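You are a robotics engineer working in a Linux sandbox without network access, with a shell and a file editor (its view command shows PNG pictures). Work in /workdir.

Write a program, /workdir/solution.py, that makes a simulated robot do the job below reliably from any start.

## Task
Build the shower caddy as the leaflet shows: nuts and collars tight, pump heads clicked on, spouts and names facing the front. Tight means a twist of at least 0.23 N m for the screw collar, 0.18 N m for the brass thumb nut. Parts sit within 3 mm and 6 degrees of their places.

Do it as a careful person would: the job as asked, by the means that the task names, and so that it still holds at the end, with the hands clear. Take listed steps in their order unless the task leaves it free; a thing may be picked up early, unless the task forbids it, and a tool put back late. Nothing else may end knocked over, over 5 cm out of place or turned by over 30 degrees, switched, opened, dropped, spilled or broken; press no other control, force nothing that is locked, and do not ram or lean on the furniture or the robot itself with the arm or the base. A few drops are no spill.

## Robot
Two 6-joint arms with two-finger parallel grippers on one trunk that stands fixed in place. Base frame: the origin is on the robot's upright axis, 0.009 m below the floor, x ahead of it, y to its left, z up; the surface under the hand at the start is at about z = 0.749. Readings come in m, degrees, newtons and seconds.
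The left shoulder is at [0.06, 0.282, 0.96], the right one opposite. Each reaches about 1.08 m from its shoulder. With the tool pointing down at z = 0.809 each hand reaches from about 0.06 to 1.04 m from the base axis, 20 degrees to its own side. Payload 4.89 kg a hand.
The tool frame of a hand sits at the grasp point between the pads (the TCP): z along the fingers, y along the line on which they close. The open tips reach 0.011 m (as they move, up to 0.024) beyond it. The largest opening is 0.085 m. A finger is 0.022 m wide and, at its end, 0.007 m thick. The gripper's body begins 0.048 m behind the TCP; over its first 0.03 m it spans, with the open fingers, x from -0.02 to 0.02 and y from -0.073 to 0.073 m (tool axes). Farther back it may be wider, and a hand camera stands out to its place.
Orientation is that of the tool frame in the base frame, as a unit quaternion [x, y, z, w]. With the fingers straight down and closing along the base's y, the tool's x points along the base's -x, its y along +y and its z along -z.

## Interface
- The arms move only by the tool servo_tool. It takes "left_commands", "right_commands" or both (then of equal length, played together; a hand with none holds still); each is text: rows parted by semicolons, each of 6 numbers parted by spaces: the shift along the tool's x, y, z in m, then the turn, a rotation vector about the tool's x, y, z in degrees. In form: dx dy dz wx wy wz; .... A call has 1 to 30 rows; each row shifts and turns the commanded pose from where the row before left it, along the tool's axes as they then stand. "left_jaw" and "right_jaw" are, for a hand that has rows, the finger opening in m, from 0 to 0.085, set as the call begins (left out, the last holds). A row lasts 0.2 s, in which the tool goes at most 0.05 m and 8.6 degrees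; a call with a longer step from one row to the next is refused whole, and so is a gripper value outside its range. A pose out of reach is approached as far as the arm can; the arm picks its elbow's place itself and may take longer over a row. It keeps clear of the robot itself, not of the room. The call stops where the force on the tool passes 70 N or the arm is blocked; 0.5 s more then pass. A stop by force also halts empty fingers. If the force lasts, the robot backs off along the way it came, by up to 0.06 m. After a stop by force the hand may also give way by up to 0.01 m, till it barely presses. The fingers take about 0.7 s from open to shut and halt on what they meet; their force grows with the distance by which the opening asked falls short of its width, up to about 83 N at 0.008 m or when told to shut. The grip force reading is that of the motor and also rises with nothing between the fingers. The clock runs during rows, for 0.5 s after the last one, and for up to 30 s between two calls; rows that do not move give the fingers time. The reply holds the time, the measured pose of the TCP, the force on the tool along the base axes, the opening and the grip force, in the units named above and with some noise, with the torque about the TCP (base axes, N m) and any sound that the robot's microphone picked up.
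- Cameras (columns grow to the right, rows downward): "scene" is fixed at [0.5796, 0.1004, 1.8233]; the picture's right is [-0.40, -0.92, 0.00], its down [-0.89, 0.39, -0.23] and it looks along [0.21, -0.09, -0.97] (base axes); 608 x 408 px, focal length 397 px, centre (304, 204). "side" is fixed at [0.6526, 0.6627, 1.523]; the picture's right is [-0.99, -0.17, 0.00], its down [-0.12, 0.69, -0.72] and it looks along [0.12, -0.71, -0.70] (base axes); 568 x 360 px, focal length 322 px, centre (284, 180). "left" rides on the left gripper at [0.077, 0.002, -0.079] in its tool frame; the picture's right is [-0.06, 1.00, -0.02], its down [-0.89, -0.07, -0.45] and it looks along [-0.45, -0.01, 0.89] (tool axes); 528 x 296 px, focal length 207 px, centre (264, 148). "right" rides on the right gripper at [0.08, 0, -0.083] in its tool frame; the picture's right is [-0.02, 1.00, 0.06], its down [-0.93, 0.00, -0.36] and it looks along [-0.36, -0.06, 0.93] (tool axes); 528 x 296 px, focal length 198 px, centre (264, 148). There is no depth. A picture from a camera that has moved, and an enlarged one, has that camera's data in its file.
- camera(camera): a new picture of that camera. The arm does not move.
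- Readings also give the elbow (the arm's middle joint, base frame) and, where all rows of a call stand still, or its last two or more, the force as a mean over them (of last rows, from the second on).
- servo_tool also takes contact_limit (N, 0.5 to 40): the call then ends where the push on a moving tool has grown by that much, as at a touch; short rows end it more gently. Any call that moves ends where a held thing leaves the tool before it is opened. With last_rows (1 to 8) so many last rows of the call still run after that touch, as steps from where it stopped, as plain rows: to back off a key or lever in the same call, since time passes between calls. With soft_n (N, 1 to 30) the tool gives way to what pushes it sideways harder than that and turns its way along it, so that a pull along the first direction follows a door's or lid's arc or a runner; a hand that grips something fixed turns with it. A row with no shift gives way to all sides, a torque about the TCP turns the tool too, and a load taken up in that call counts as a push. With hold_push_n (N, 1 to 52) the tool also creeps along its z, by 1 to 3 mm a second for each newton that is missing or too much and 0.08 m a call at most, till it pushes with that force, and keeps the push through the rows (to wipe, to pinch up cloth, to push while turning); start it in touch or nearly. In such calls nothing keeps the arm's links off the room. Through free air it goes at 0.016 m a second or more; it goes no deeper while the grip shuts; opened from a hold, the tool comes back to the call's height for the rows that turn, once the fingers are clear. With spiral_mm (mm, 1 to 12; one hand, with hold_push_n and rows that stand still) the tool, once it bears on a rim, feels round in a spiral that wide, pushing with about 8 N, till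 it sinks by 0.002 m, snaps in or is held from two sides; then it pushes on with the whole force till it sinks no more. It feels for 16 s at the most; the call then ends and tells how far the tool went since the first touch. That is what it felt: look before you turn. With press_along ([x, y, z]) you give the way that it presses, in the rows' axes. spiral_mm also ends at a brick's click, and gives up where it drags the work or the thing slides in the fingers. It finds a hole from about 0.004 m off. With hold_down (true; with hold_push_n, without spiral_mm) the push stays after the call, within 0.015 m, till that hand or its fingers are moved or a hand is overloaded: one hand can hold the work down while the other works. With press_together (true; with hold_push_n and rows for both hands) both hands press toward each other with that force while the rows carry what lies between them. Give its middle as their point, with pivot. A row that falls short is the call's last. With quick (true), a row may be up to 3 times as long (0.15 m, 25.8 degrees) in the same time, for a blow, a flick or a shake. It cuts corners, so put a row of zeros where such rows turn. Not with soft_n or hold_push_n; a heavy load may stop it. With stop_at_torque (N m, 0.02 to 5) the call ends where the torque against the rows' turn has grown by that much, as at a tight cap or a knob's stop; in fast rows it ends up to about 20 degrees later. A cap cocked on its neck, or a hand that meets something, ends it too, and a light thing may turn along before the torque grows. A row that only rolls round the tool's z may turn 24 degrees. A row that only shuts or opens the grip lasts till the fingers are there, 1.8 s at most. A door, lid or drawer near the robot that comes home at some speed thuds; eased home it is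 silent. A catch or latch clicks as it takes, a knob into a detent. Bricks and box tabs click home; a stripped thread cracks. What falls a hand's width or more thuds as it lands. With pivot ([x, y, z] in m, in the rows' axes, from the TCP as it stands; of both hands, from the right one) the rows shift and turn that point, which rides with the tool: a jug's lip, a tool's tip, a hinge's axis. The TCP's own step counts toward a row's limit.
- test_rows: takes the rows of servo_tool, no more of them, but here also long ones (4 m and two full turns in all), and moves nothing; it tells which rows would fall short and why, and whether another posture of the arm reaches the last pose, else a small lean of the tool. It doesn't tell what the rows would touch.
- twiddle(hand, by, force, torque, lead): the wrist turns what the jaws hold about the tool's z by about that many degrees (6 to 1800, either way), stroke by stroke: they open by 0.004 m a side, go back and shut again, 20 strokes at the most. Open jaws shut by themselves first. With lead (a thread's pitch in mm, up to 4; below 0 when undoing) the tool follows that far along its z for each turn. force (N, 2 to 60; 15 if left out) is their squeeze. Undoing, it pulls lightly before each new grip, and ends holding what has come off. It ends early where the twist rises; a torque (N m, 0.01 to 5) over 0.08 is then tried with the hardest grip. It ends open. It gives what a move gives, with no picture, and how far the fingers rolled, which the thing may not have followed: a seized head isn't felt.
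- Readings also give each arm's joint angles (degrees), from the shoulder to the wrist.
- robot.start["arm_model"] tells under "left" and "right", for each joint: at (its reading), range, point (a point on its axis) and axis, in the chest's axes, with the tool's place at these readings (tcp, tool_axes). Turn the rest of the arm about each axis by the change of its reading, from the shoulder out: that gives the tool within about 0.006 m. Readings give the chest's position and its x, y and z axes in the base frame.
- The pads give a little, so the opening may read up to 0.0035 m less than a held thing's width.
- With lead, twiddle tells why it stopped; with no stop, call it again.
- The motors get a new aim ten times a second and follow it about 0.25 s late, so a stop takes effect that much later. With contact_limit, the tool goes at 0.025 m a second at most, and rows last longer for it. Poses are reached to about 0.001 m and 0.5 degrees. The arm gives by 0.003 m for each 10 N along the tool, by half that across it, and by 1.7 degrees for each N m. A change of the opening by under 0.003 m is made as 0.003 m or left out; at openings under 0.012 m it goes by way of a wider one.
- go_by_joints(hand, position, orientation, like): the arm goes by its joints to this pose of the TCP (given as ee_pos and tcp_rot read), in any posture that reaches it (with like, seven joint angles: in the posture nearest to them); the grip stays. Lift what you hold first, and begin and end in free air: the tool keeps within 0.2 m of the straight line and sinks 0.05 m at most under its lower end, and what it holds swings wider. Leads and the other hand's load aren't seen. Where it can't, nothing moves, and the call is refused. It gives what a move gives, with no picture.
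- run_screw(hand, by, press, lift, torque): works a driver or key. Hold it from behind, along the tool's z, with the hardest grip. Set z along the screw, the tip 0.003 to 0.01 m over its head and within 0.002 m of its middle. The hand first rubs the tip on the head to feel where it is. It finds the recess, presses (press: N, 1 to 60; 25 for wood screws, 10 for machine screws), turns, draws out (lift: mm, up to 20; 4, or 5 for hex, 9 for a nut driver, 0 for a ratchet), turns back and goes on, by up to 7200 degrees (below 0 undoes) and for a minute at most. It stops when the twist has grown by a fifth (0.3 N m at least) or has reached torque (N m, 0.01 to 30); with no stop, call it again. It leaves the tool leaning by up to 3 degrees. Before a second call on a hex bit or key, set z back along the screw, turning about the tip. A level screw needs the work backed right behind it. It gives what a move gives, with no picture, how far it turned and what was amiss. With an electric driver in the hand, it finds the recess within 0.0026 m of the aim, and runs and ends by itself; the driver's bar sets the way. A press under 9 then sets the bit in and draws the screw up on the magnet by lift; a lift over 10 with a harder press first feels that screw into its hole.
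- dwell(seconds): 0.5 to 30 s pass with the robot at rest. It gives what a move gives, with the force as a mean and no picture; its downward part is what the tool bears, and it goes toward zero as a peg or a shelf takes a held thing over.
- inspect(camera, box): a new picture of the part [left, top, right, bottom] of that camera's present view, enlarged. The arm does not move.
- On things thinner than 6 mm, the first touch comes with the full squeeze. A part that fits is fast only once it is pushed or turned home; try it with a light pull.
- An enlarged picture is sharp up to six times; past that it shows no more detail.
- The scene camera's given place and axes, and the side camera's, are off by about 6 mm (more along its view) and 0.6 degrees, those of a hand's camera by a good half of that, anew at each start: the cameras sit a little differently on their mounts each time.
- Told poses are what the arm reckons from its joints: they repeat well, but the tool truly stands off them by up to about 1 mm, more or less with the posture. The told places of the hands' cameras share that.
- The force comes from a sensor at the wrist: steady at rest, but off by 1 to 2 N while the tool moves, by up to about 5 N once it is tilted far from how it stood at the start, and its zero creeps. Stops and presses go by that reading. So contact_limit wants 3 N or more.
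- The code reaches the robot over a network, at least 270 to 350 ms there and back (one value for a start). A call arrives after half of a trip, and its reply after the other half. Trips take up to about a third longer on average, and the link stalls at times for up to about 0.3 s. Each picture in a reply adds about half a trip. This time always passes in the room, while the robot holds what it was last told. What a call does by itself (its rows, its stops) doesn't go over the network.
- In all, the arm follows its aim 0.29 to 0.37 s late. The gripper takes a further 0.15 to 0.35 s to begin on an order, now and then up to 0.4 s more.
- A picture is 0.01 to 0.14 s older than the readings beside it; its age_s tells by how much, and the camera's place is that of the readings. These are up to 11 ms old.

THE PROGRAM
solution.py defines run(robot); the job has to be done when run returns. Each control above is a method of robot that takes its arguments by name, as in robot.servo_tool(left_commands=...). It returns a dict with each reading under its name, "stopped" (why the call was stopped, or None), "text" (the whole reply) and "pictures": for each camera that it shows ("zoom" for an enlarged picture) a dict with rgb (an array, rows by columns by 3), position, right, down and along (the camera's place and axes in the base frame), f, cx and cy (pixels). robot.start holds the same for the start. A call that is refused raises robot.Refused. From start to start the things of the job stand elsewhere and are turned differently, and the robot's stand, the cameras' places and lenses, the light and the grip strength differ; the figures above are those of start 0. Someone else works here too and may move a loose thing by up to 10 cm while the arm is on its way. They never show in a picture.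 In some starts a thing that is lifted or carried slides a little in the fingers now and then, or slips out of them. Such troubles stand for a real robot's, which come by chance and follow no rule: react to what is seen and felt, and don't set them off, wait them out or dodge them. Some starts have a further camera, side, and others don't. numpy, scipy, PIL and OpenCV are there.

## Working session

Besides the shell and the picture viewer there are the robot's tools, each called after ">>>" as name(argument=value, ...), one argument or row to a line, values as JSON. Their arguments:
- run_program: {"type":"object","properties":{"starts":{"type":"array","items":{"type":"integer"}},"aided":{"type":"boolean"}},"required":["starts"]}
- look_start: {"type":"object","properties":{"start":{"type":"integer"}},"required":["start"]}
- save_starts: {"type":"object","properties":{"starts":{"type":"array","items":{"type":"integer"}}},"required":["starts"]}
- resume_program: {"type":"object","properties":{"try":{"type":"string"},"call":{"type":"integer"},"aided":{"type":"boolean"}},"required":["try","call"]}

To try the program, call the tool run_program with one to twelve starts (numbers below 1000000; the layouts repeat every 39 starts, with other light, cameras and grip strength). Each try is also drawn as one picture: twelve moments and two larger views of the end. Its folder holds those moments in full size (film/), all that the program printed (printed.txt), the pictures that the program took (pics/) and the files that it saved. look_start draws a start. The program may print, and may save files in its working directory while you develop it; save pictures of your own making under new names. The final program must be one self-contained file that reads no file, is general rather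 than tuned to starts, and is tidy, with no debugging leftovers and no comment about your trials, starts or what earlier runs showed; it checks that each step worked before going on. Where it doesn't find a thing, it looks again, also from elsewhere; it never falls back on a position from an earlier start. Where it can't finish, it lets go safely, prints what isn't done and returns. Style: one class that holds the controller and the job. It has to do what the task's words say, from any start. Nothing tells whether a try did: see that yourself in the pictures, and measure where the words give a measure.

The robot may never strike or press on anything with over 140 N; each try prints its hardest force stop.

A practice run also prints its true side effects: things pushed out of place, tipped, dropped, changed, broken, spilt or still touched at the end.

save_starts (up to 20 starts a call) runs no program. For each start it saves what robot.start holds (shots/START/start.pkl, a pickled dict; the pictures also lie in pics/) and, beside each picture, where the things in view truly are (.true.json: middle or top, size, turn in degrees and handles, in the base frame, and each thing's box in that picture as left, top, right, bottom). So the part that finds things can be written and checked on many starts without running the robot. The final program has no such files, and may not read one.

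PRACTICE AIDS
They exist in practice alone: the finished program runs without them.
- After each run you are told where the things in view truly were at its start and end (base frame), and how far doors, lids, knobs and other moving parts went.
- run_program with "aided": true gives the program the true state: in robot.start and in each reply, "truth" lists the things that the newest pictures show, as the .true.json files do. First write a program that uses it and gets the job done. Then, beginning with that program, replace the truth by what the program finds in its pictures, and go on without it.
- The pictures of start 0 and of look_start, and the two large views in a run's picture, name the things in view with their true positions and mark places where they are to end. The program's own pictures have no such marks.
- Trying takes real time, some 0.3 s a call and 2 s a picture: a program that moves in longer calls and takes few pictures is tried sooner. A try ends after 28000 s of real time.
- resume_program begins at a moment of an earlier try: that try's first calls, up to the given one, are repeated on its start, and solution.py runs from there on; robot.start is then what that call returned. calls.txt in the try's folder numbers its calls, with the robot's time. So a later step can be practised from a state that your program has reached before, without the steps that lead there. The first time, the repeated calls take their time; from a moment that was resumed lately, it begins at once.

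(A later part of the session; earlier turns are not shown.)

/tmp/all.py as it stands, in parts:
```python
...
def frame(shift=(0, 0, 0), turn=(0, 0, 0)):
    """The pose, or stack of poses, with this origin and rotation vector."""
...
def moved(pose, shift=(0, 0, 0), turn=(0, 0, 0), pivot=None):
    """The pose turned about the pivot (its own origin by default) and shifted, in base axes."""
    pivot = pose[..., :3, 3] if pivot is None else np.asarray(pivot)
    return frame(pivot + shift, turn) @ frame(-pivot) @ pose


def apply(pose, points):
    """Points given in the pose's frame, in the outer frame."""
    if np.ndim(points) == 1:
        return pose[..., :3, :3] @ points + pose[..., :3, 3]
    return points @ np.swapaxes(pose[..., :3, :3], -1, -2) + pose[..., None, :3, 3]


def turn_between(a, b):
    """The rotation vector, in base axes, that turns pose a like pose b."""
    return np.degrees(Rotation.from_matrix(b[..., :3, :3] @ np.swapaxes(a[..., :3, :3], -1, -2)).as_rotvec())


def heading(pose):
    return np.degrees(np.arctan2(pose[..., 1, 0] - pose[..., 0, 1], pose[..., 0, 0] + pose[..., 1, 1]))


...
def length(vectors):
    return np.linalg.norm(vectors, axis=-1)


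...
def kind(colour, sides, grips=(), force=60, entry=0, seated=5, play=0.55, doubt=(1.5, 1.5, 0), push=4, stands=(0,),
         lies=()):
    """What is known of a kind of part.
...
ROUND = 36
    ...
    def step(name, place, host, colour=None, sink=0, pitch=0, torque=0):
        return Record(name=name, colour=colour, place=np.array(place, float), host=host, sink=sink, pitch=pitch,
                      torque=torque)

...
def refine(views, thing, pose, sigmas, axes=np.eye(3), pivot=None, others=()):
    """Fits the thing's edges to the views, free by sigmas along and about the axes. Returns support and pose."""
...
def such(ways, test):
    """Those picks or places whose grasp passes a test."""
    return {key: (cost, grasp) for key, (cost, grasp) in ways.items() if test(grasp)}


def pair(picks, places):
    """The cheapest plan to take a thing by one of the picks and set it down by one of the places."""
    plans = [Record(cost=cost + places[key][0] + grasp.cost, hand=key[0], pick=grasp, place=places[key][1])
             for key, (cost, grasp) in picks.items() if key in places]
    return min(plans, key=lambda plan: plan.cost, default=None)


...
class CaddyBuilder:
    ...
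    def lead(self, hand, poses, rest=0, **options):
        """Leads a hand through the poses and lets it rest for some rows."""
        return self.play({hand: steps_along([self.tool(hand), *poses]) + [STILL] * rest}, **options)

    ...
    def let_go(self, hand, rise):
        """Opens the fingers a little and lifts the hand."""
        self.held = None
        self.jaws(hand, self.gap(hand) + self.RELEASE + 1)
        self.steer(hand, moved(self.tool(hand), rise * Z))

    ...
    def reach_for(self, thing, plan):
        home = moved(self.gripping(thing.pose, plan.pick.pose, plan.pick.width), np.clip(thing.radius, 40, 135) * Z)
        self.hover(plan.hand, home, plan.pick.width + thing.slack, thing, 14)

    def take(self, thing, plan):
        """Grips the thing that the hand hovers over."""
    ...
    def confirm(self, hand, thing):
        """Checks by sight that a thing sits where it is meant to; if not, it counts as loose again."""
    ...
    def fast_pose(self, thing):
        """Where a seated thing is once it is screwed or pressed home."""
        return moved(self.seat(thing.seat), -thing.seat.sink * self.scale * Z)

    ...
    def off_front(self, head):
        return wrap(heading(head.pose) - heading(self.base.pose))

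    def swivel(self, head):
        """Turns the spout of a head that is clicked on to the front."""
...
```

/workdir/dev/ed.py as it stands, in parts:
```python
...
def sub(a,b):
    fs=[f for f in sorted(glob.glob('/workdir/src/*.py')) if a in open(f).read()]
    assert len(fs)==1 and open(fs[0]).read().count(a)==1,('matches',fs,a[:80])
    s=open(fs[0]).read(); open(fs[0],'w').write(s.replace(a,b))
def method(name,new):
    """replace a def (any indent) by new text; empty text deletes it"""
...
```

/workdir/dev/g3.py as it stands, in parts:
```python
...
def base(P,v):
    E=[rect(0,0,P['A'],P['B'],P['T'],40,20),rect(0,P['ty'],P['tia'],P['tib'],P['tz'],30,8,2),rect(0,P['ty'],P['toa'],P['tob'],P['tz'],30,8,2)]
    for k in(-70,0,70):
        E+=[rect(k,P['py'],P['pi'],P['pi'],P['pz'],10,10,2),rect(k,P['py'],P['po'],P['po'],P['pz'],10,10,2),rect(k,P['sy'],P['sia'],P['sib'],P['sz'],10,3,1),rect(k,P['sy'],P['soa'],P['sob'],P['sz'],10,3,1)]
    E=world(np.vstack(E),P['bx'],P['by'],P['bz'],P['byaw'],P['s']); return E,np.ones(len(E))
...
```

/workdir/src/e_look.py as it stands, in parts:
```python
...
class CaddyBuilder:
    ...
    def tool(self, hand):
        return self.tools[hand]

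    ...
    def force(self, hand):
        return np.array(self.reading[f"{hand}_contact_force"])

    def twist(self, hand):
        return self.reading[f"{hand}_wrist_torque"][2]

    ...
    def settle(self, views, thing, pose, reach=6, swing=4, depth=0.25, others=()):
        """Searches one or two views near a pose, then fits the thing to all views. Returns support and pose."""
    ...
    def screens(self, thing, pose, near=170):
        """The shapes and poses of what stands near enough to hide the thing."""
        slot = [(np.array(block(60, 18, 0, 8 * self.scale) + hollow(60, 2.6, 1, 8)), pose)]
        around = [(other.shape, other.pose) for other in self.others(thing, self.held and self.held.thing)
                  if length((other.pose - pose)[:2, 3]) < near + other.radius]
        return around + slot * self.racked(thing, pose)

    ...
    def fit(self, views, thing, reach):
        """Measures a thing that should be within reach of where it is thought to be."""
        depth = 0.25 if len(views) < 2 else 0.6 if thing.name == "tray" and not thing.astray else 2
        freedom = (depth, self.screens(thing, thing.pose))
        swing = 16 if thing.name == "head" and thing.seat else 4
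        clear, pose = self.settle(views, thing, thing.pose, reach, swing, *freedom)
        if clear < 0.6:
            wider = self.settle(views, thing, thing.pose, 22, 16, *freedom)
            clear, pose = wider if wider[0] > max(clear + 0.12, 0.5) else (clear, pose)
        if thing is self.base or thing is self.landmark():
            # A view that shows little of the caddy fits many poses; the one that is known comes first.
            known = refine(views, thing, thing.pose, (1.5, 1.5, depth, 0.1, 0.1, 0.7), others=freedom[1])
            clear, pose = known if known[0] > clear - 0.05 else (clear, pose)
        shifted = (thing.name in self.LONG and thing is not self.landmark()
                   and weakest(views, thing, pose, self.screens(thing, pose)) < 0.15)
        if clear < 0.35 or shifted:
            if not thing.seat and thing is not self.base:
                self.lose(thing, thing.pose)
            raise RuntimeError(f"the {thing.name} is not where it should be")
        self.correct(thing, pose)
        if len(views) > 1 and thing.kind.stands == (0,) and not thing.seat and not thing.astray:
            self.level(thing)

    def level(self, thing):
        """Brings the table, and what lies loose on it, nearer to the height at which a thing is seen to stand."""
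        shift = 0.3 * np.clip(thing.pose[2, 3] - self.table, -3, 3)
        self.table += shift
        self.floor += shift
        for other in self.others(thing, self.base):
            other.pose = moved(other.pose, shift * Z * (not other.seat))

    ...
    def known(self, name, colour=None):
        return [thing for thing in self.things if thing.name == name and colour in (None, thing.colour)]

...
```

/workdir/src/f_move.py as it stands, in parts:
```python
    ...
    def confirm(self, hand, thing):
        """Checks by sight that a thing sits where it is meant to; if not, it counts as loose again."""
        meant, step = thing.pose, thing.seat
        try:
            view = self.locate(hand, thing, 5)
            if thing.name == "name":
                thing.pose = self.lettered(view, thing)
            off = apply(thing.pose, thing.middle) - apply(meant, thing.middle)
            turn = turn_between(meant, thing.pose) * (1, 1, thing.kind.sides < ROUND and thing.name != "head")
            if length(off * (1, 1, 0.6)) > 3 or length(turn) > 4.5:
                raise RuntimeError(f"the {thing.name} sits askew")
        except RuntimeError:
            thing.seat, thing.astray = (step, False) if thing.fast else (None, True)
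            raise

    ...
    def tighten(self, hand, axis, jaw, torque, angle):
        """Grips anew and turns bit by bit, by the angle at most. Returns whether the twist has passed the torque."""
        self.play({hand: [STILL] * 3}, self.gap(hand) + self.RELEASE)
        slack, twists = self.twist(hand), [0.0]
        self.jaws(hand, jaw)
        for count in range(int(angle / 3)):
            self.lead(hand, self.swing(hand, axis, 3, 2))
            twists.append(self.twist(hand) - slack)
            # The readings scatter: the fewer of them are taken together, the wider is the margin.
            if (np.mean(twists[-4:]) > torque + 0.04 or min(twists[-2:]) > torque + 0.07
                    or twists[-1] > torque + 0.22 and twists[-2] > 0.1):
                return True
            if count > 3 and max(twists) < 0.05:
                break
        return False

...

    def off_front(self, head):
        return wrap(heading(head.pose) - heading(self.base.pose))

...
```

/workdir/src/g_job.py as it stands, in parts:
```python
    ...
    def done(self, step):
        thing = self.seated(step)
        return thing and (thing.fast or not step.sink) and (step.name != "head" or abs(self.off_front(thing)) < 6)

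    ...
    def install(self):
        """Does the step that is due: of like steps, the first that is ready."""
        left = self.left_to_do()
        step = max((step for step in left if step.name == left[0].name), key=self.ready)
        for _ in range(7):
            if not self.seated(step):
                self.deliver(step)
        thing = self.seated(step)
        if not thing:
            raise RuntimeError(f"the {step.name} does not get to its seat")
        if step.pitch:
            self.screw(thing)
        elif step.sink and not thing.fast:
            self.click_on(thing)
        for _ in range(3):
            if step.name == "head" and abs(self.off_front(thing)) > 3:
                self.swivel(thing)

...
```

```bash
cd /workdir; cat dev/harness.py; cat dev/ld.py; grep -n "def refine" -A48 src/c_vision.py; grep -n "def moved" -A14 src/a_geometry.py; grep -n "def turn_between" -A6 src/a_geometry.py
```

```text
# ======================= dev harness
import time as _t, pickle as _p, os as _os, traceback as _tb
np.set_printoptions(precision=1, suppress=True, linewidth=200)
_log = open('log.txt', 'w', buffering=1); _S = Record(n=0, c=None, k=0, t0=_t.time()); _os.makedirs('ov', exist_ok=True)
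def _say(*a): print('%6.1f #%d' % (_S.c.reading['time_s'], _S.n), *a, file=_log)
def _P(p): return '%s h%.1f t%.1f' % (p[:3, 3], heading(p), np.degrees(np.arccos(min(1, p[2, 2]))))
class _R:
    def __init__(s, r): s.r = r; s.start = r.start; s.Refused = r.Refused
    def __getattr__(s, name):
        def f(**k):
            r = getattr(s.r, name)(**k); _S.n += 1
            if name == 'servo_tool':
                h = 'left' if 'left_commands' in k else 'right'
                ex = [l.replace("; the commanded pose now lies on the row's line, as far along as the tool got", '')[:170] for l in r['text'].split('\n') if not l.startswith(('left_', 'right_', 'chest', 'time_s', 'left joints', 'right joints'))]
                print('%6.1f #%d   .' % (r['time_s'], _S.n), h[0], k[h + '_commands'].count(';') + 1, *[a[:5] + '=%.3g' % v for a, v in k.items() if not isinstance(v, (str, list))], 1000 * np.array(r[h + '_ee_pos']), 'F', np.array(r[h + '_contact_force']), 'T', *r[h + '_wrist_torque'], 'gap %.1f %.0f' % (1000 * r[h + '_finger_gap'], r[h + '_gripper_force']), 'e%.0f s%.0f' % tuple(r[h + '_joint angles'][3::3]), *ex, file=_log)
            elif 'truth' in r: _S.truth = r['truth']
            return r
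        return f
def _draw(view, items, tag):
    im = cv2.resize((255 * view.light[..., ::-1] ** .42).clip(0, 255).astype('u1'), None, fx=1.5, fy=1.5, interpolation=cv2.INTER_CUBIC) if not hasattr(view, 'im') else view.im
    for (shape, pose, others), c in items:
        for u in project(view, apply(pose, seen_edges(view, shape, pose, view.blockers + others, 6)[:, :3])): cv2.circle(im, tuple(np.round(((u + .5) * 1.5 - .5) * 16).astype(int)), 14, c, -1, cv2.LINE_AA, 4)
    cv2.putText(im, '%d %s' % (view.n, tag), (4, 42 if hasattr(view, 'im') else 20), 0, .7, (0, 255, 255), 2); view.im = im
    cv2.imwrite('ov/%04d.jpg' % view.n, im)
def _wrap(name, before=None, after=None):
    f = getattr(CaddyBuilder, name)
    def g(s, *a, **k):
        m = before(s, *a, **k) if before else None; r = None
        try: r = f(s, *a, **k); return r
        except Exception as e:
            if not hasattr(e, 'told'): e.told = 1; _say('!!!', name, repr(e)[:200])
            raise
        finally:
            if after: after(s, m, r, *a, **k)
    setattr(CaddyBuilder, name, g)
_refine = refine
def refine(*a, **k):
    r = _refine(*a, **k); _S.clear = r[0]; return r
def _dump(s, tag): _p.dump({k: v for k, v in vars(s).items() if k not in ('robot', 'grasps', 'lens', 'reading') and (k != 'floor' or tag == 'first')} | ({'lens': s.lens} if tag == 'first' else {}) | {'reading': {k: v for k, v in s.reading.items() if k != 'pictures'}}, open('ov/%s.pkl' % tag, 'wb'))
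def _fit(s, m, r, views, thing, *a, **k):
    mid = Z * 115 * s.scale if thing.name == 'pump' else thing.middle
    _say('fit', thing.name, thing.colour, '%.2f' % _S.clear, _P(thing.pose), 'moved', apply(thing.pose - m, mid), turn_between(m, thing.pose), [v.n for v in views])
    for view in views: _draw(view, [((thing.shape, thing.pose, s.screens(thing, thing.pose)), (0, 0, 255))], '%s %.2f' % (thing.name, _S.clear))
_wrap('fit', lambda s, v, t, *a, **k: t.pose, _fit)
def _cg(s, m, r, view, *a):
    if not s.held: return
    t = s.held.thing; _say('grip', t.name, '%.2f' % _S.clear, 'foot', (s.held.offset - m)[:3, 3], turn_between(m, s.held.offset)); _draw(view, [((t.shape, s.in_hand(), []), (0, 255, 0))], 'held %.2f' % _S.clear)
_wrap('check_grip', lambda s, *a: s.held.offset, _cg)
_wrap('close_up', None, lambda s, *a, **k: _dump(s, '%04d' % _S.n)); _wrap('develop', None, lambda s, m, r, *a: setattr(r, 'n', _S.n))
_wrap('reach_for', lambda s, t, p: _say('HOVER', t.name, t.colour, _P(t.pose), p.hand, 'tilt', p.pick.tilt, 'closing', p.pick.closing, p.place.closing, 'at', p.pick.point, 'cost %.0f' % p.cost))
_wrap('install', lambda s: _say('== STEP', s.left_to_do()[0].name, s.left_to_do()[0].colour, s.left_to_do()[0].place, 'real %.0f cpu %.0f' % (_t.time() - _S.t0, _t.process_time())))
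def _fl(s, *a):
    _say('LOOK s=%.4f z=%.1f' % (s.scale, s.table), 'missing', [(t.name, t.colour) for g in s.missing() for t in g]); _dump(s, 'first' if not _S.k else 'look%04d' % _S.n); _S.k += 1
_wrap('first_look', None, _fl); _wrap('review', lambda s, *a: _dump(s, 'pre%04d' % _S.n), _fl)
_wrap('base_move', None, lambda s, m, r: _say('BASE', _P(s.base.pose), '->', r and (_P(r.caddy.pose), [t.name for t in r.in_the_way], [(p.hand, p.pick.tilt) for p in r.plans], r.lift)))
_wrap('stroke_plan', None, lambda s, m, r, t: r and _say('SCREW', r[0], 'tilt', r[1].tilt, 'arc', 10 * len(r[2]) - 10))
_wrap('feel', None, lambda s, m, r, h, goal, *a, **k: _say('feel', r, (s.tool(h) - goal)[:3, 3]))
_wrap('seek', None, lambda s, m, r, seat: s.held and _say('SEEK', r, (s.in_hand() - seat)[:3, 3], turn_between(seat, s.in_hand())))
_wrap('peer_at', None, lambda s, m, r, *a: setattr(_S, 'views', r))
def _ex(s, m, r, t, rough, w):
    if not r: return
    if r[0]: r[0].ex = 1
    _say('EXAM', t.name, _P(rough), '->', r[0] and '%s %.2f %s' % (r[0].name, r[1].clear, _P(r[1].pose)), [v.n for v in _S.views])
    for v in _S.views: _draw(v, [((r[0].shape, r[1].pose, []), (0, 0, 255)) if r[0] else ((t.shape, rough, []), (255, 0, 255))], 'exam ' + t.name)
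_wrap('examine', None, _ex)
_travel = CaddyBuilder.travel; _S.rng = None
def _tr(s, hand, goal, jaw=None):
    D = globals().get('DROP', [])
    if s.held and s.held.thing.name in D and not hasattr(s.held.thing, 'ex') and not s.held.thing.astray:
        D.remove(s.held.thing.name); _S.rng = _S.rng or np.random.default_rng(int(s.table * 1000)); way = s.path(hand, goal, s.gap(hand))
        k = min(int(_S.rng.integers(4, 13)), max(len(way) - 2, 1)); s.lead(hand, way[:k]); _say('DROP', s.held.thing.name, _P(s.in_hand()))
        s.lead(hand, way[k:k + 4] or way[-1:], jaw=s.gap(hand) + 9); s.dropped()
    _travel(s, hand, goal, jaw)
CaddyBuilder.travel = _tr
_wrap('stopover', None, lambda s, m, r, *a: r and _say('STOP', _P(r[0])))
_wrap('lettered', None, lambda s, m, r, v, t: _say('NAME', t.colour, turn_between(t.pose, r)))
_wrap('twist', None, lambda s, m, r, h: _S.tw.append(r)); _S.tw = []
_wrap('tighten', lambda s, *a: _S.tw.clear(), lambda s, m, r, h, *a: _say('TIGHT', r, 'grip %.0f' % s.reading[h + '_gripper_force'], *_S.tw))
_wrap('find_caddy', lambda s, *a: s.base.pose, lambda s, m, r, *a: _say('FOLLOW', (s.base.pose - m)[:3, 3], turn_between(m, s.base.pose)))
for _n in ('take', 'insert', 'screw', 'click_on', 'bring_base', 'put_down', 'build'): _wrap(_n)
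def run(robot):
    c = _S.c = CaddyBuilder(_R(robot))
    if 'STEPS' in globals(): c.steps = [c.steps[i] for i in STEPS]
    if globals().get('LAX'):
        CaddyBuilder.screw = lambda s, t: setattr(t, 'fast', True); ps = c.persist
        def lax(s, a):
            r = ps(a)
            if not r and a == c.install:
                k = c.left_to_do()[0]; _say('!!! GAVE UP', k.name); ps(c.free_hands)
                if k.name in ('tray', 'bottle', 'plate'): return False
                c.steps = [x for x in c.steps if x is not k and not (k.name == 'pump' and x.name in ('collar', 'head') and x.place[0] == k.place[0])]; return True
            return r
        CaddyBuilder.persist = lax
    try: c.build()
    except Exception: print('\n'.join(l[:110] for l in _tb.format_exc().split('\n') if '^^' not in l and '~~' not in l)[-700:]); return
    _say('END real %.0f cpu %.0f' % (_t.time() - _S.t0, _t.process_time())); _dump(c, 'end')
def resumed(robot, run, tag):
    """builder with the pickled state of an earlier run"""
    d = '/workdir/runs/' + run.replace('_', '_start') + '/ov/'; r = _R(robot); now = robot.start
    r.start = _p.load(open('/workdir/shots/%d/start.pkl' % (int(run.split('_')[1]) % 39), 'rb')); c = _S.c = CaddyBuilder(r)
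    vars(c).update(_p.load(open(d + 'first.pkl', 'rb'))); vars(c).update(_p.load(open(d + ('%04d' % tag if isinstance(tag, int) else tag) + '.pkl', 'rb'))); c.note(now); _S.k = 0
    for t in c.things: vars(t).update({k: v for k, v in vars(c.new_thing(t.name, t.colour)).items() if k not in ('pose', 'seat', 'checked', 'fast', 'astray') or not hasattr(t, k)})
    _dump(c, 'first'); return c
import os; os.environ['OMP_NUM_THREADS']=os.environ['OPENBLAS_NUM_THREADS']='1'
import json,glob,sys,re,pickle,time
sys.path.insert(0,'/workdir/dev')
_src=''.join(open(f).read() for f in sorted(glob.glob('/workdir/src/*.py'))); open('/tmp/all.py','w').write(_src); exec(compile(_src,'/tmp/all.py','exec')); cv2.setNumThreads(0)
from truth import truth,start
from mont import mont
np.set_printoptions(precision=2,suppress=True,linewidth=170)
def pic(f):
    j=json.load(open(f[:-3]+'json')); j['rgb']=cv2.imread(f)[...,::-1].copy(); return j
def stitched(fs):
    p=[pic(f) for f in fs]; a=[q['rgb'] for q in p]
    return dict(p[0],rgb=np.vstack([np.hstack(a[:2]),np.hstack(a[2:])]))
def toolpose(r,h): return frame(1000*np.array(r[h+'_ee_pos']),Rotation.from_quat(r[h+'_tcp_rot']).as_rotvec(degrees=True))
def mount(i,h): s=start(i); return inverse(toolpose(s,h))@camera_pose(s['pictures'][h])
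def survey_pics(i):
    fs=sorted(glob.glob(f'/workdir/runs/012_start{i}/pics/*zoom.png'))
    return [(c,stitched(fs[4*k:4*k+4])) for k,c in enumerate(['left','right']*3+['scene'])]
def show(v,sets,k=1.,gam=.42):
    im=cv2.resize((255*v.light[...,::-1]**gam).clip(0,255).astype('u1'),None,fx=k,fy=k,interpolation=cv2.INTER_CUBIC)
    for P,c in zip(sets,itertools.cycle([(0,0,255),(0,255,0),(255,0,255),(0,255,255)])):
        for u in project(v,P):
            if abs(u).max()<3000: cv2.circle(im,tuple(np.round(((u+.5)*k-.5)*16).astype(int)),10,c,-1,cv2.LINE_AA,4)
    return im
def rundir(r): return '/workdir/runs/'+r.replace('_','_start',1)
def zooms(r):
    d=rundir(r); ns=[int(l.split()[0]) for l in open(d+'/calls.txt') if 'inspect' in l]
    return dict(zip(ns,sorted(glob.glob(d+'/pics/*zoom.png'),key=lambda f:int(f.split('/')[-1].split('_')[0]))))
def state(r,tag):
    c=CaddyBuilder(Record(start=start(int(r.split('_')[1])%39))); d=rundir(r); c.floor=pickle.load(open(d+'/ov/first.pkl','rb'))['floor']
    vars(c).update(pickle.load(open(d+'/ov/%s.pkl'%('%04d'%tag if isinstance(tag,int) else tag),'rb')))
    if not isinstance(c.lost,list): c.lost=[] if c.lost is None else [Record(name='',spot=c.lost)]
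    for t in c.things: vars(t).update({k:v for k,v in vars(c.new_thing(t.name,t.colour)).items() if k not in ('pose','seat','checked','fast','astray') or not hasattr(t,k)})
    if not isinstance(c.cast['scene'],Record):
        f=d+'/ov/cast.pkl'
        if not os.path.exists(f): c.cast={}; first_views(r,c); pickle.dump((c.cast,c.wood),open(f,'wb'))
        c.cast,c.wood=pickle.load(open(f,'rb'))
    return c
def moment(r,n):
    """builder state and view of close-up call n"""
    c=state(r,n); p=pic(zooms(r)[n]); h=min(HANDS,key=lambda h:length(c.tool(h)[:3,3]-camera_pose(p)[:3,3]))
    return c,c.develop(h,p)
def events(r,pat): return [(int(m[0]),m[1]) for m in re.findall(r'#(\d+) (%s.*)'%pat,open(rundir(r)+'/log.txt').read())]
def over(v,items,k=1.5,txt=''):
    im=show(v,[apply(P,seen_edges(v,t.shape,P,v.blockers+o,5)[:,:3]) for t,P,o in items],k); cv2.putText(im,txt,(4,20),0,.7,(0,255,255),2); return im
def first_views(r,c):
    fs=list(zooms(r).values())[:28]; ps=[(cam,stitched(fs[4*k:4*k+4])) for k,cam in enumerate(['left','right']*3+['scene'])]
    return [c.develop(*p) for p in ps[-1:]+ps[:-1]]
def review_views(r,n):
    """state before the review that began after call n, and its survey"""
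    c=state(r,'pre%04d'%n); z=zooms(r); fs=[z[k] for k in sorted(z) if k>n][:28]
    for h in HANDS: c.reading[h+'_finger_gap']=.085
    ps=[(cam,stitched(fs[4*k:4*k+4])) for k,cam in enumerate(['left','right']*3+['scene'])]
    return c,[c.develop(*p) for p in ps[-1:]+ps[:-1]]
def crop(v,point,half,items=(),out=330,txt=''):
    u=project(v,np.array(point,float)); h=half/pixel_size(v,np.array(point,float)); k=out/2/h
    M=np.array([[k,0,out/2-k*u[0]],[0,k,out/2-k*u[1]]]); im=cv2.warpAffine((255*v.light[...,::-1]**.45).clip(0,255).astype('u1'),M,(out,out),flags=cv2.INTER_CUBIC)
    for (t,P),col in zip(items,itertools.cycle([(0,0,255),(0,200,0),(255,0,255)])):
        for q in project(v,apply(P,seen_edges(v,t.shape,P,v.blockers,4/k*1.2)[:,:3]))@M[:,:2].T+M[:,2]: cv2.circle(im,tuple(np.round(q*16).astype(int)),8,col,-1,cv2.LINE_AA,4)
    cv2.putText(im,txt,(4,16),0,.5,(0,255,255),1); return im
222:def refine(views, thing, pose, sigmas, axes=np.eye(3), pivot=None, others=()):
223-    """Fits the thing's edges to the views, free by sigmas along and about the axes. Returns support and pose."""
224-    pivot = apply(pose, thing.middle) if pivot is None else pivot
225-    views = [focused(view, thing, pose) for view in views]
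226-    for spreads in ((4, 3, 2, 2), (1.5, 1, 1, 0.7)):
227-        sightings = [(view, seen_edges(view, thing.shape, pose, [*view.blockers, *others])) for view in views]
228-        sightings = [(view, found) for view, found in sightings if len(found) >= 12]
229-        if not sightings:
230-            return 0.0, pose
231-
232-        def place(x, start=pose, count=len(sightings)):
233-            grown = frame(thing.middle) @ np.diag([1 + x[6]] * 3 + [1]) @ frame(-thing.middle)
234-            return [(moved(start, axes @ x[:3], axes @ x[3:6], pivot) @ grown, None)] * count
235-
236-        best = adjust(sightings, place, (*sigmas, 0.01 if len(views) > 1 else 0.003), spreads)
237-        pose = place(np.r_[best[:6], 0])[0][0]
238-    return np.average([support(view, found, pose) for view, found in sightings],
239-                      weights=[len(found) for _, found in sightings]), pose
240-
241-
242-def weakest(views, thing, pose, others):
243-    """The support of the thing's edges in that direction in which they have the least."""
244-    shown, expected = np.zeros((2, 2)), np.eye(2)
245-    for view in views:
246-        pixels, normals = edge_pixels(view, seen_edges(view, thing.shape, pose, [*view.blockers, *others]), pose)
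247-        if len(pixels):
248-            shown += normals.T * (sample(view.grain, pixels) * doubled(normals)).sum(1) @ normals
249-            expected += normals.T @ normals
250-    return np.linalg.eigvals(inverse(expected) @ shown).real.min()
251-
252-
253-def coverage(view, thing, pose, others):
254-    """The share of what a view shows of a thing that has its colour."""
255-    area = fill(np.zeros(view.size[::-1], np.uint8), silhouette(view, thing, pose), 1)
256-    pixels = np.argwhere(area)[::area.sum() // 600 + 1, ::-1]
257-    depth = min(pixel_size(view, corner) for corner in apply(pose, (thing.corners[::7] + thing.middle) / 2))
258-    points = depth * np.c_[pixels - view.centre, np.full(len(pixels), view.f)]
259-    shown = np.ones(len(pixels), bool)
260-    for shape, place in [*view.blockers, *others]:
261-        back = inverse(place) @ view.pose
262-        shown &= ~hidden(shape, apply(back, points), back[:3, 3])
263-    return shade(view, thing.colour)[tuple(pixels[shown].T[::-1])].sum() / max(shown.sum(), 0.4 * len(shown), 1)
264-
265-
266-def pad_edges(opening):
267-    """The clearest edges of the two finger pads, in the tool's frame."""
268-    lines = [((11, 1.6, -35), (11, 1.6, -5)), ((11, 6.65, -35), (11, 6.65, -5)), ((11, 2, -37.5), (11, 6.5, -37.5)),
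269-             ((-11, 0, -30), (-11, 0, -5)), ((-7, 0, 0), (7, 0, 0))]
270-    return np.vstack([trace((np.array(line) + (0, opening / 2, tip(opening))) * (1, side, 1), 1)
36:def moved(pose, shift=(0, 0, 0), turn=(0, 0, 0), pivot=None):
37-    """The pose turned about the pivot (its own origin by default) and shifted, in base axes."""
38-    pivot = pose[..., :3, 3] if pivot is None else np.asarray(pivot)
39-    return frame(pivot + shift, turn) @ frame(-pivot) @ pose
40-
41-
42-def apply(pose, points):
43-    """Points given in the pose's frame, in the outer frame."""
44-    if np.ndim(points) == 1:
45-        return pose[..., :3, :3] @ points + pose[..., :3, 3]
46-    return points @ np.swapaxes(pose[..., :3, :3], -1, -2) + pose[..., None, :3, 3]
47-
48-
49-def turn_between(a, b):
50-    """The rotation vector, in base axes, that turns pose a like pose b."""
49:def turn_between(a, b):
50-    """The rotation vector, in base axes, that turns pose a like pose b."""
51-    return np.degrees(Rotation.from_matrix(b[..., :3, :3] @ np.swapaxes(a[..., :3, :3], -1, -2)).as_rotvec())
52-
53-
54-def heading(pose):
55-    return np.degrees(np.arctan2(pose[..., 1, 0] - pose[..., 0, 1], pose[..., 0, 0] + pose[..., 1, 1]))
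```

```bash
cd /workdir; tail -32 solution.py | cut -c1-260; sed -n 1,161p src/f_move.py
```

```text
            if not r and a == c.install:
                k = c.left_to_do()[0]; _say('!!! GAVE UP', k.name); ps(c.free_hands)
                if k.name in ('tray', 'bottle', 'plate'): return False
                c.steps = [x for x in c.steps if x is not k and not (k.name == 'pump' and x.name in ('collar', 'head') and x.place[0] == k.place[0])]; return True
            return r
        CaddyBuilder.persist = lax
    try: c.build()
    except Exception: print('\n'.join(l[:110] for l in _tb.format_exc().split('\n') if '^^' not in l and '~~' not in l)[-700:]); return
    _say('END real %.0f cpu %.0f' % (_t.time() - _S.t0, _t.process_time())); _dump(c, 'end')
def resumed(robot, run, tag):
    """builder with the pickled state of an earlier run"""
    d = '/workdir/runs/' + run.replace('_', '_start') + '/ov/'; r = _R(robot); now = robot.start
    r.start = _p.load(open('/workdir/shots/%d/start.pkl' % (int(run.split('_')[1]) % 39), 'rb')); c = _S.c = CaddyBuilder(r)
    vars(c).update(_p.load(open(d + 'first.pkl', 'rb'))); vars(c).update(_p.load(open(d + ('%04d' % tag if isinstance(tag, int) else tag) + '.pkl', 'rb'))); c.note(now); _S.k = 0
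    for t in c.things: vars(t).update({k: v for k, v in vars(c.new_thing(t.name, t.colour)).items() if k not in ('pose', 'seat', 'checked', 'fast', 'astray') or not hasattr(t, k)})
    _dump(c, 'first'); return c
def run(robot):
    c = resumed(robot,"058_234",533); t = [t for t in c.known("head") if t.seat][0]; m = t.pose; h = "left"
    def look():
        ps = c.vantages(h, c.tool(h), c.gap(h), t, t.pose)[::-1]; vs = c.look_from(h, ps, c.visible(t), 10)
        F = [refine(vs,t,moved(m,turn=m[:3,:3]@np.array((a,b,0.)),pivot=apply(m,12*Z)),(3,3,3,6,6,6),others=c.screens(t,m)) for a in (-5,0,5) for b in (-5,0,5)]
        cl, t.pose = max(F, key=lambda f: f[0]); print("head %.2f" % cl, turn_between(STILL, inverse(m) @ t.pose), (inverse(m) @ t.pose)[:3, 3])
    look()
    w = such(c.options(t, m, c.charts(t, *c.known("pump")), 8), lambda g: g.hold is t.kind.grips[0]); w = {k: v for k, v in w.items() if k[0] == h}; p = pair(w, w)
    for k in range(2):
        g = t.pose @ p.pick.pose; c.steer(h, moved(g, 35 * Z), jaw=p.pick.width + 12); c.feel(h, g, 6, 4); c.jaws(h, p.pick.width - 12); print("T0", c.reading[h + "_wrist_torque"])
        for _ in range(4):
            c.lead(h, [moved(c.tool(h), turn=turn_between(t.pose, m) / 3, pivot=apply(t.pose, 5 * Z))]); print(c.reading[h + "_wrist_torque"], c.force(h))
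        c.let_go(h, 40); look()
    ways = c.options(POINT, m, c.charts(t, *c.known("pump")), 0); ways = {k: v for k, v in ways.items() if k[0] == h}; on = m @ frame(20 * Z) @ pair(ways, ways).pick.pose
    c.steer(h, moved(on, 30 * Z), jaw=0); c.steer(h, moved(on, 6 * Z)); c.feel(h, moved(on, -6 * Z), 4); c.feel(h, moved(on, -25 * Z), 25); print(c.force(h))
    c.steer(h, moved(on, 45 * Z)); c.jaws(h, 50); look()

    # ------------------------------------------------------------ moving

    def play(self, steps, jaw=None, **options):
        """Sends each hand its steps, one for each row. Returns whether a stop that was asked for ended them."""
        count = max(map(len, steps.values()))
        for first in range(0, count, 30):
            call = dict(options)
            for hand, each in steps.items():
                part = np.array([*each, *[STILL] * (count - len(each))][first:first + 30])
                rows = np.c_[part[:, :3, 3] / 1000, turn_between(STILL, part)]
                call[f"{hand}_commands"] = "; ".join(" ".join(f"{value:.6f}" for value in row) for row in rows)
                if jaw is not None:
                    call[f"{hand}_jaw"] = float(np.clip(jaw, 0, 85)) / 1000
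            self.note(self.robot.servo_tool(**call))
            stopped = self.reading["stopped"]
            if self.held and "left the tool" in (stopped or ""):
                self.dropped()
            if stopped and not set(options) - {"quick"}:
                raise RuntimeError(stopped)
            if stopped:
                return True
        return False

    def lead(self, hand, poses, rest=0, **options):
        """Leads a hand through the poses and lets it rest for some rows."""
        return self.play({hand: steps_along([self.tool(hand), *poses]) + [STILL] * rest}, **options)

    def steer(self, hand, goal, **options):
        self.lead(hand, eased(self.tool(hand), goal), **options)

    def feel(self, hand, goal, force=5, step=2.0):
        """Moves slowly to a pose. Returns whether a touch ended the move."""
        return self.lead(hand, straight(self.tool(hand), goal, step), contact_limit=force)

    def jaws(self, hand, opening):
        self.play({hand: [STILL]}, opening)

    def clearance(self, hand, opening, margin):
        """A function that tells how far the hand, with what it holds, could sink from each of some poses."""
        held = self.held if self.held and self.held.hand == hand else None
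        chart = widened(relief(self.floor, self.others(held and held.thing)), margin)
        points = np.vstack([skin(finger_shape(opening), 8), HAND_SKIN]
                           + ([apply(held.offset, underside(held.thing.shape))] if held else []))
        return lambda tools: np.minimum(headroom(chart, apply(tools, points)),
                                        headroom(chart, posture(hand, tools).underside))

    def outlook(self, hand, tool, opening, thing, pose):
        """The length of the edges of a thing in a pose that a hand's camera would see from a tool pose."""
        size = np.array(self.lens[hand]["rgb"].shape[1::-1])
        view = Record(pose=tool @ self.mount[hand], f=self.lens[hand]["f"], centre=size / 2, size=size)
        others = self.screens(thing, pose) + [(finger_shape(opening), tool)]
        others += [(self.held.thing.shape, tool @ self.held.offset)] if self.held else []
        spacing = thing.radius / 25 / pixel_size(view, apply(pose, Z * thing.corners[:, 2].max() / 2))
        return len(seen_edges(view, thing.shape, pose, others, spacing)) * thing.radius / 25

    def vantages(self, hand, home, opening, thing, pose):
        """Poses from which to look at a thing: the home pose last, after one beside it, or two if it shows little."""
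        clearance, shares, choices = self.clearance(hand, opening, 8), np.linspace(0.15, 1, 12), []
        to_other_end = 60 * home[:3, 0] * (1, 1, 0) * (thing.name == "tray")
        for shift in (60, -60, 40, -40, 100, -100):
            way = moved(home, np.outer(shares, shift * home[:3, 1] + to_other_end))
            rise = max(np.max((4 - clearance(way)) / shares), 0)
            tool = moved(way[-1], rise * Z)
            arm = posture(hand, tool)
            if rise < 50 and arm.span < FULL_SPAN + 6 and abs(arm.spin) < FULL_SPIN + 2:
                choices.append(Record(tool=tool, side=shift > 0, seen=self.outlook(hand, tool, opening, thing, pose),
                                      cost=rise + 0.7 * abs(abs(shift) - 60) + 0.01 * arm.span))
        at_home = self.outlook(hand, home, opening, thing, pose)
        most = max(1, at_home, *(choice.seen for choice in choices))
        choices.sort(key=lambda choice: choice.cost + 150 * max(0.6 - choice.seen / most, 0))
        second = [choice for choice in choices if choice.side != choices[0].side and choice.seen > 3 * at_home]
        return [choice.tool for choice in second[:1] + choices[:1]] + [home]

    def detours(self, start, goal):
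        """Points to go by way of: none, or for a part, which is best carried low, some in front of the caddy."""
        if not self.held or self.held.thing is self.base:
            return [()]
        start, front = start[:3, 3], -self.base.pose[:3, 1]
        gate = goal[:3, 3] + 80 * front
        abreast = start + max((gate - start) @ front, 0) * front
        return [(), (gate,), *((abreast + share * (gate - abreast), gate) for share in (0, 0.3, 0.6))]

    def path(self, hand, goal, opening):
        """Poses that take a hand, and what it holds, past all that is in the way and down to the goal."""
        start, clearance = self.tool(hand), self.clearance(hand, opening, 12)

        def room(tools):
            if self.held and self.held.hand == hand:
                return clearance(tools) - (30 if self.held.thing is self.base else 16)
            return np.minimum(clearance(tools) - 25, tools[:, 2, 3] - self.table - 170)

        way = min((route(hand, start, goal, room, via) for via in self.detours(start, goal)),
                  key=lambda way: way[:, 2, 3].max() + 0.3 * length(np.diff(way[:, :2, 3], axis=0)).sum())
        poses = eased(start, way[0])
        for a, b in zip(way, way[1:]):
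            poses += straight(a, b, 48, 8.4)
        return poses + eased(way[-1], goal)

    def travel(self, hand, goal, jaw=None):
        """Takes a hand to a pose through free air, after the other hand has made way."""
        for other in HANDS:
            if other != hand and length((self.tool(other) - station(other, *self.PARK))[:3, 3]) > 30:
                self.lead(other, self.path(other, station(other, *self.PARK), self.gap(other)))
        self.lead(hand, self.path(hand, goal, max(jaw or 0, self.gap(hand))), jaw=jaw)

    def lead_both(self, ways, jaw=None, **options):
        return self.play({hand: steps_along([self.tool(hand), *ways[hand]]) for hand in HANDS}, jaw, **options)

    def station_both(self, *place):
        self.lead_both({hand: self.path(hand, station(hand, *place), 85) for hand in HANDS}, 85)

    def let_go(self, hand, rise):
        """Opens the fingers a little and lifts the hand."""
        self.held = None
        self.jaws(hand, self.gap(hand) + self.RELEASE + 1)
        self.steer(hand, moved(self.tool(hand), rise * Z))

    # ------------------------------------------------------------ planning

    def charts(self, *but, planned=()):
        chart = relief(self.floor, [*self.others(*but), *planned])
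        return {margin: widened(chart, margin) for margin in (2, 5, 10, 20)}

    def options(self, thing, pose, charts, slack):
        """For a thing in this pose: the cheapest grasp and its cost, by hand and family."""
        if thing.name not in self.grasps:
            self.grasps[thing.name] = grasps(thing, self.scale)
        best = {}
        for width in {grasp.width for grasp in self.grasps[thing.name]}:
            group = [grasp for grasp in self.grasps[thing.name] if grasp.width == width]
            tools = self.gripping(pose, np.array([grasp.pose for grasp in group]), width)
            for hand in HANDS:
                costs = strain(hand, tools, width + slack, charts, max(thing.kind.entry + 20, 40))
                for i in np.flatnonzero(np.isfinite(costs) & (abs(tools[:, 2, 1]) < 0.4)):
                    if costs[i] < best.get((hand, group[i].family), [np.inf])[0]:
                        best[hand, group[i].family] = (costs[i], group[i])
        return best

    def picks(self, thing, *ignored):
        """The ways to take a thing; where there is no other, with the fingers opened less than usual."""
        charts = self.charts(thing, *ignored)
        for thing.slack in (self.APPROACH, self.RELEASE - 2):
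            found = self.options(thing, thing.pose, charts, thing.slack)
            if found:
                break
        return found

    def gripping(self, pose, holds, width):
        """Tool poses for holds on a thing in a pose, raised as far as it takes for the pads to clear the table.

        The upper wall of a thing that has rolled is pinched more nearly level, which rights the thing.
        """
        tools = pose @ holds
        inward = tools[..., :3, 1] * np.sign(inverse(holds)[..., 1, 3:])
        sag = np.degrees(np.arcsin(np.clip(-inward[..., 2:], 0, 0.42))) * (width < 3)
        tools = moved(tools, turn=sag * unit(np.cross(inward, Z)), pivot=apply(tools, (tip(width) - 4) * Z))
        corners = np.array([(x, side * (width / 2 + 14), tip(width)) for x in (11, -11) for side in (1, -1)])
        lowest = apply(tools, corners)[..., 2].min(-1)
        return moved(tools, np.multiply.outer(np.clip(self.table + 0.8 - lowest, 0, 6), Z))
```

```bash
cd /workdir/dev; cat ed.py; cp -r ../src src_062; cat > p52.py <<'EOF'
from ed import *
sub('''        swing = 16 if thing.name == "head" and thing.seat else 4
        clear, pose = self.settle(views, thing, thing.pose, reach, swing, *freedom)
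        if clear < 0.6:
            wider = self.settle(views, thing, thing.pose, 22, 16, *freedom)
''','''        on_stem = thing.name == "head" and thing.seat
        clear, pose = self.settle(views, thing, thing.pose, reach, 16 if on_stem else 4, *freedom)
        if on_stem:
            clear, pose = self.leaning(views, thing, pose)
        if clear < 0.6:
            wider = self.settle(views, thing, thing.pose, 22, 16, *freedom)
''')
sub('''    def level(self, thing):
''','''    def leaning(self, views, head, guess):
        """Fits a head on its stem, where it may lean any way. Returns support and pose."""
        upright = frame(head.pose[:3, 3], heading(self.base.pose) * Z)
        starts = moved(upright, turn=np.mgrid[-5:6:5, -5:6:5, :1].reshape(3, -1).T, pivot=apply(upright, 12 * Z))
        return max((refine(views, head, start, (3, 3, 3, 6, 6, 6), others=self.screens(head, upright))
                    for start in (guess, *starts)), key=lambda fit: fit[0])

    def level(self, thing):
''')
sub('''            off = apply(thing.pose, thing.middle) - apply(meant, thing.middle)
            turn = turn_between(meant, thing.pose) * (1, 1, thing.kind.sides < ROUND and thing.name != "head")
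            if length(off * (1, 1, 0.6)) > 3 or length(turn) > 4.5:
''','''            off = apply(thing.pose - meant, thing.middle * Z)
            turn = turn_between(meant, thing.pose) * (1, 1, thing.kind.sides < ROUND)
            if length(off * (1, 1, 0.6)) > 3 or length(turn) > (20 if thing.name == "head" else 4.5):
''')
method('off_front','''    def righting(self, head):
        """The turn that would set a head upright, with its spout to the front."""
        return turn_between(head.pose, self.base.pose)
''')
method('swivel','''    def straighten(self, head):
        """Rights a head that has clicked on askew. It is tilted a little further, since the pads give."""
        picks = such(self.picks(head, *self.known("pump")), lambda grasp: grasp.hold is head.kind.grips[0])
        plan = pair(picks, picks)
        if not plan:
            raise RuntimeError("no hand can turn the head")
        self.reach_for(head, plan)
        self.take(head, plan)
        self.held, turns = None, np.outer(np.linspace(0.2, 1, 5), self.righting(head) * (1.3, 1.3, 1))
        self.lead(plan.hand, list(moved(self.tool(plan.hand), turn=turns, pivot=apply(head.pose, 5 * Z))), rest=2)
        head.pose = self.fast_pose(head)
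        self.let_go(plan.hand, 40)
        self.confirm(plan.hand, head)
''')
sub('(step.name != "head" or abs(self.off_front(thing)) < 6)','(step.name != "head" or length(self.righting(thing)) < 6)')
sub('''            if step.name == "head" and abs(self.off_front(thing)) > 3:
                self.swivel(thing)''','''            if step.name == "head" and length(self.righting(thing)) > 3.5:
                self.straighten(thing)''')
method('twist','''    def twist(self, hand, axis):
        """The torque on a hand about an upright axis."""
        lever = (self.tool(hand)[:3, 3] - axis) / 1000
        return self.reading[f"{hand}_wrist_torque"][2] + np.cross(lever, self.force(hand))[2]
''')
sub('slack, twists = self.twist(hand), [0.0]','slack, twists = self.twist(hand, axis), [0.0]')
sub('twists.append(self.twist(hand) - slack)','twists.append(self.twist(hand, axis) - slack)')
EOF
grep -n "middle" ../src/e_look.py | head -5; sed -n 112,120p ../src/e_look.py
```

```text
import glob
def sub(a,b):
    fs=[f for f in sorted(glob.glob('/workdir/src/*.py')) if a in open(f).read()]
    assert len(fs)==1 and open(fs[0]).read().count(a)==1,('matches',fs,a[:80])
    s=open(fs[0]).read(); open(fs[0],'w').write(s.replace(a,b))
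def method(name,new):
    """replace a def (any indent) by new text; empty text deletes it"""
    import re
    hits=[]
    for f in sorted(glob.glob('/workdir/src/*.py')):
        s=open(f).read()
        for m in re.finditer(r'^( {0,4})def %s\(.*\n(?:\n*\1 .*\n)*'%name,s,re.M): hits.append((f,s,m))
    assert len(hits)==1,(name,len(hits))
    f,s,m=hits[0]; new=new.strip('\n')
    open(f,'w').write(s[:m.start()]+new+'\n'+s[m.end():] if new else s[:m.start()].rstrip('\n')+'\n'+s[m.end():])
96:        middle = np.clip(np.round((low + high) / 2), half, size - half)
97:        view = self.develop(hand, self.enlarge(hand, (*(middle - half), *(middle + half))))
115:        middle = (corners.min(0) + corners.max(0)) / 2 * (1, 1, 0.1 if name == "base" else 1)
117:                      hulls=hulls(shape), corners=corners, middle=middle, pose=None, seat=None, fast=False,
119:                      radius=length((corners - middle) * (1, 1, 0.3)).max())
    def new_thing(self, name, colour=None):
        shape = np.array(SHAPES[name], float) * np.r_[[self.scale] * 8, 1]
        corners = np.vstack(hulls(shape))
        middle = (corners.min(0) + corners.max(0)) / 2 * (1, 1, 0.1 if name == "base" else 1)
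        return Record(name=name, kind=KINDS[name], colour=colour or KINDS[name].colour, shape=shape,
                      hulls=hulls(shape), corners=corners, middle=middle, pose=None, seat=None, fast=False,
                      checked=False, astray=False, slack=self.APPROACH,
                      radius=length((corners - middle) * (1, 1, 0.3)).max())
```

```bash
cd /workdir/dev; python3 p52.py; sed -i 's/_wrap(.twist., None, lambda s, m, r, h: _S.tw.append(r))/_wrap("twist", None, lambda s, m, r, *a: _S.tw.append(round(float(r), 2)))/' harness.py; sed -i "s/'screw', 'click_on', 'bring_base'/'screw', 'click_on', 'bring_base'/; s/^_wrap('stopover'/_wrap('straighten', lambda s, t: _say('STRAIGHTEN', s.righting(t)), lambda s, m, r, t: _say('STRAIGHT', s.righting(t)))\n_wrap('stopover'/" harness.py; grep -c "STRAIGHTEN\|round(float(r), 2)" harness.py
cat > t63.py <<'EOF'
import re,glob,sys,numpy as np
np.set_printoptions(precision=2,suppress=True,linewidth=200)
n=0
for d in sorted(d for p in sys.argv[1:] for d in glob.glob('../runs/%s_*'%p)):
    A=list(open(d+'/log.txt'))
    for i,l in enumerate(A):
        if ' SCREW' in l: tilt=int(re.search(r'tilt (\S+)',l)[1]); ax=None
        if re.search(' fit (collar|nut)',l): ax=np.array(re.search(r'\[(.*?)\]',l)[1].split(),float); nm=l.split()[3]
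        if ' TIGHT' in l and abs(tilt)>=15:
            k=len(l.split('grip')[1].split())-1
            M=[x for x in A[i-k-1:i]]; M=M[:1]+M[2:]
            P=np.array([re.search(r'\[(.*?)\]',x)[1].split() for x in M],float); F=np.array([re.search(r'F \[(.*?)\]',x)[1].split() for x in M],float); T=np.array([re.search(r'T (\S+ \S+ \S+)',x)[1].split() for x in M],float)[:,2]
            C=T+np.cross((P-ax)/1000,F)[:,2]
            n+=1
            if n%2==0: print(d[8:],nm,tilt,l.split()[3],'lever %.0f'%np.hypot(*(P[0]-ax)[:2]),'slack %.2f %.2f'%(T[0],C[0]),'\n   raw',(T-T[0])[1:],'\n   cor',(C-C[0])[1:])
EOF
python3 t63.py 055 058 | head -48
```

```text
2
055_start229 collar -15 True lever 6 slack -0.01 -0.01 
   raw [0.01 0.44 0.45] 
   cor [0.01 0.44 0.46]
055_start231 nut -15 False lever 3 slack 0.04 0.04 
   raw [0.   0.01 0.01 0.03 0.02] 
   cor [0.   0.01 0.01 0.03 0.02]
055_start231 collar -15 True lever 5 slack 0.04 0.04 
   raw [0.01 0.53 0.55] 
   cor [0.01 0.53 0.55]
055_start231 collar -15 True lever 5 slack 0.06 0.07 
   raw [0.01 0.36 0.56] 
   cor [0.01 0.36 0.56]
058_start234 nut -20 True lever 7 slack -0.01 -0.01 
   raw [0.31 0.24 0.24 0.23] 
   cor [0.31 0.25 0.24 0.23]
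058_start234 collar -25 True lever 5 slack 0.00 0.00 
   raw [0.03 0.43 0.43] 
   cor [0.03 0.43 0.44]
058_start236 collar -15 False lever 5 slack 0.07 0.08 
   raw [ 0.02  0.17  0.16  0.11  0.04  0.08  0.27  0.3   0.23  0.23  0.2   0.15  0.09  0.04 -0.01] 
   cor [ 0.02  0.17  0.16  0.11  0.04  0.08  0.27  0.3   0.23  0.23  0.2   0.15  0.09  0.04 -0.01]
058_start238 collar -20 True lever 7 slack 0.04 0.04 
   raw [-0.01  0.55  0.61] 
   cor [-0.01  0.55  0.61]
058_start270 collar -15 True lever 5 slack 0.04 0.05 
   raw [-0.04  0.49  0.42] 
   cor [-0.04  0.49  0.42]
058_start272 nut -35 True lever 9 slack 0.13 0.13 
   raw [0.27 0.33] 
   cor [0.26 0.31]
058_start272 collar -15 True lever 5 slack 0.09 0.10 
   raw [0.31 0.44] 
   cor [0.31 0.44]
```

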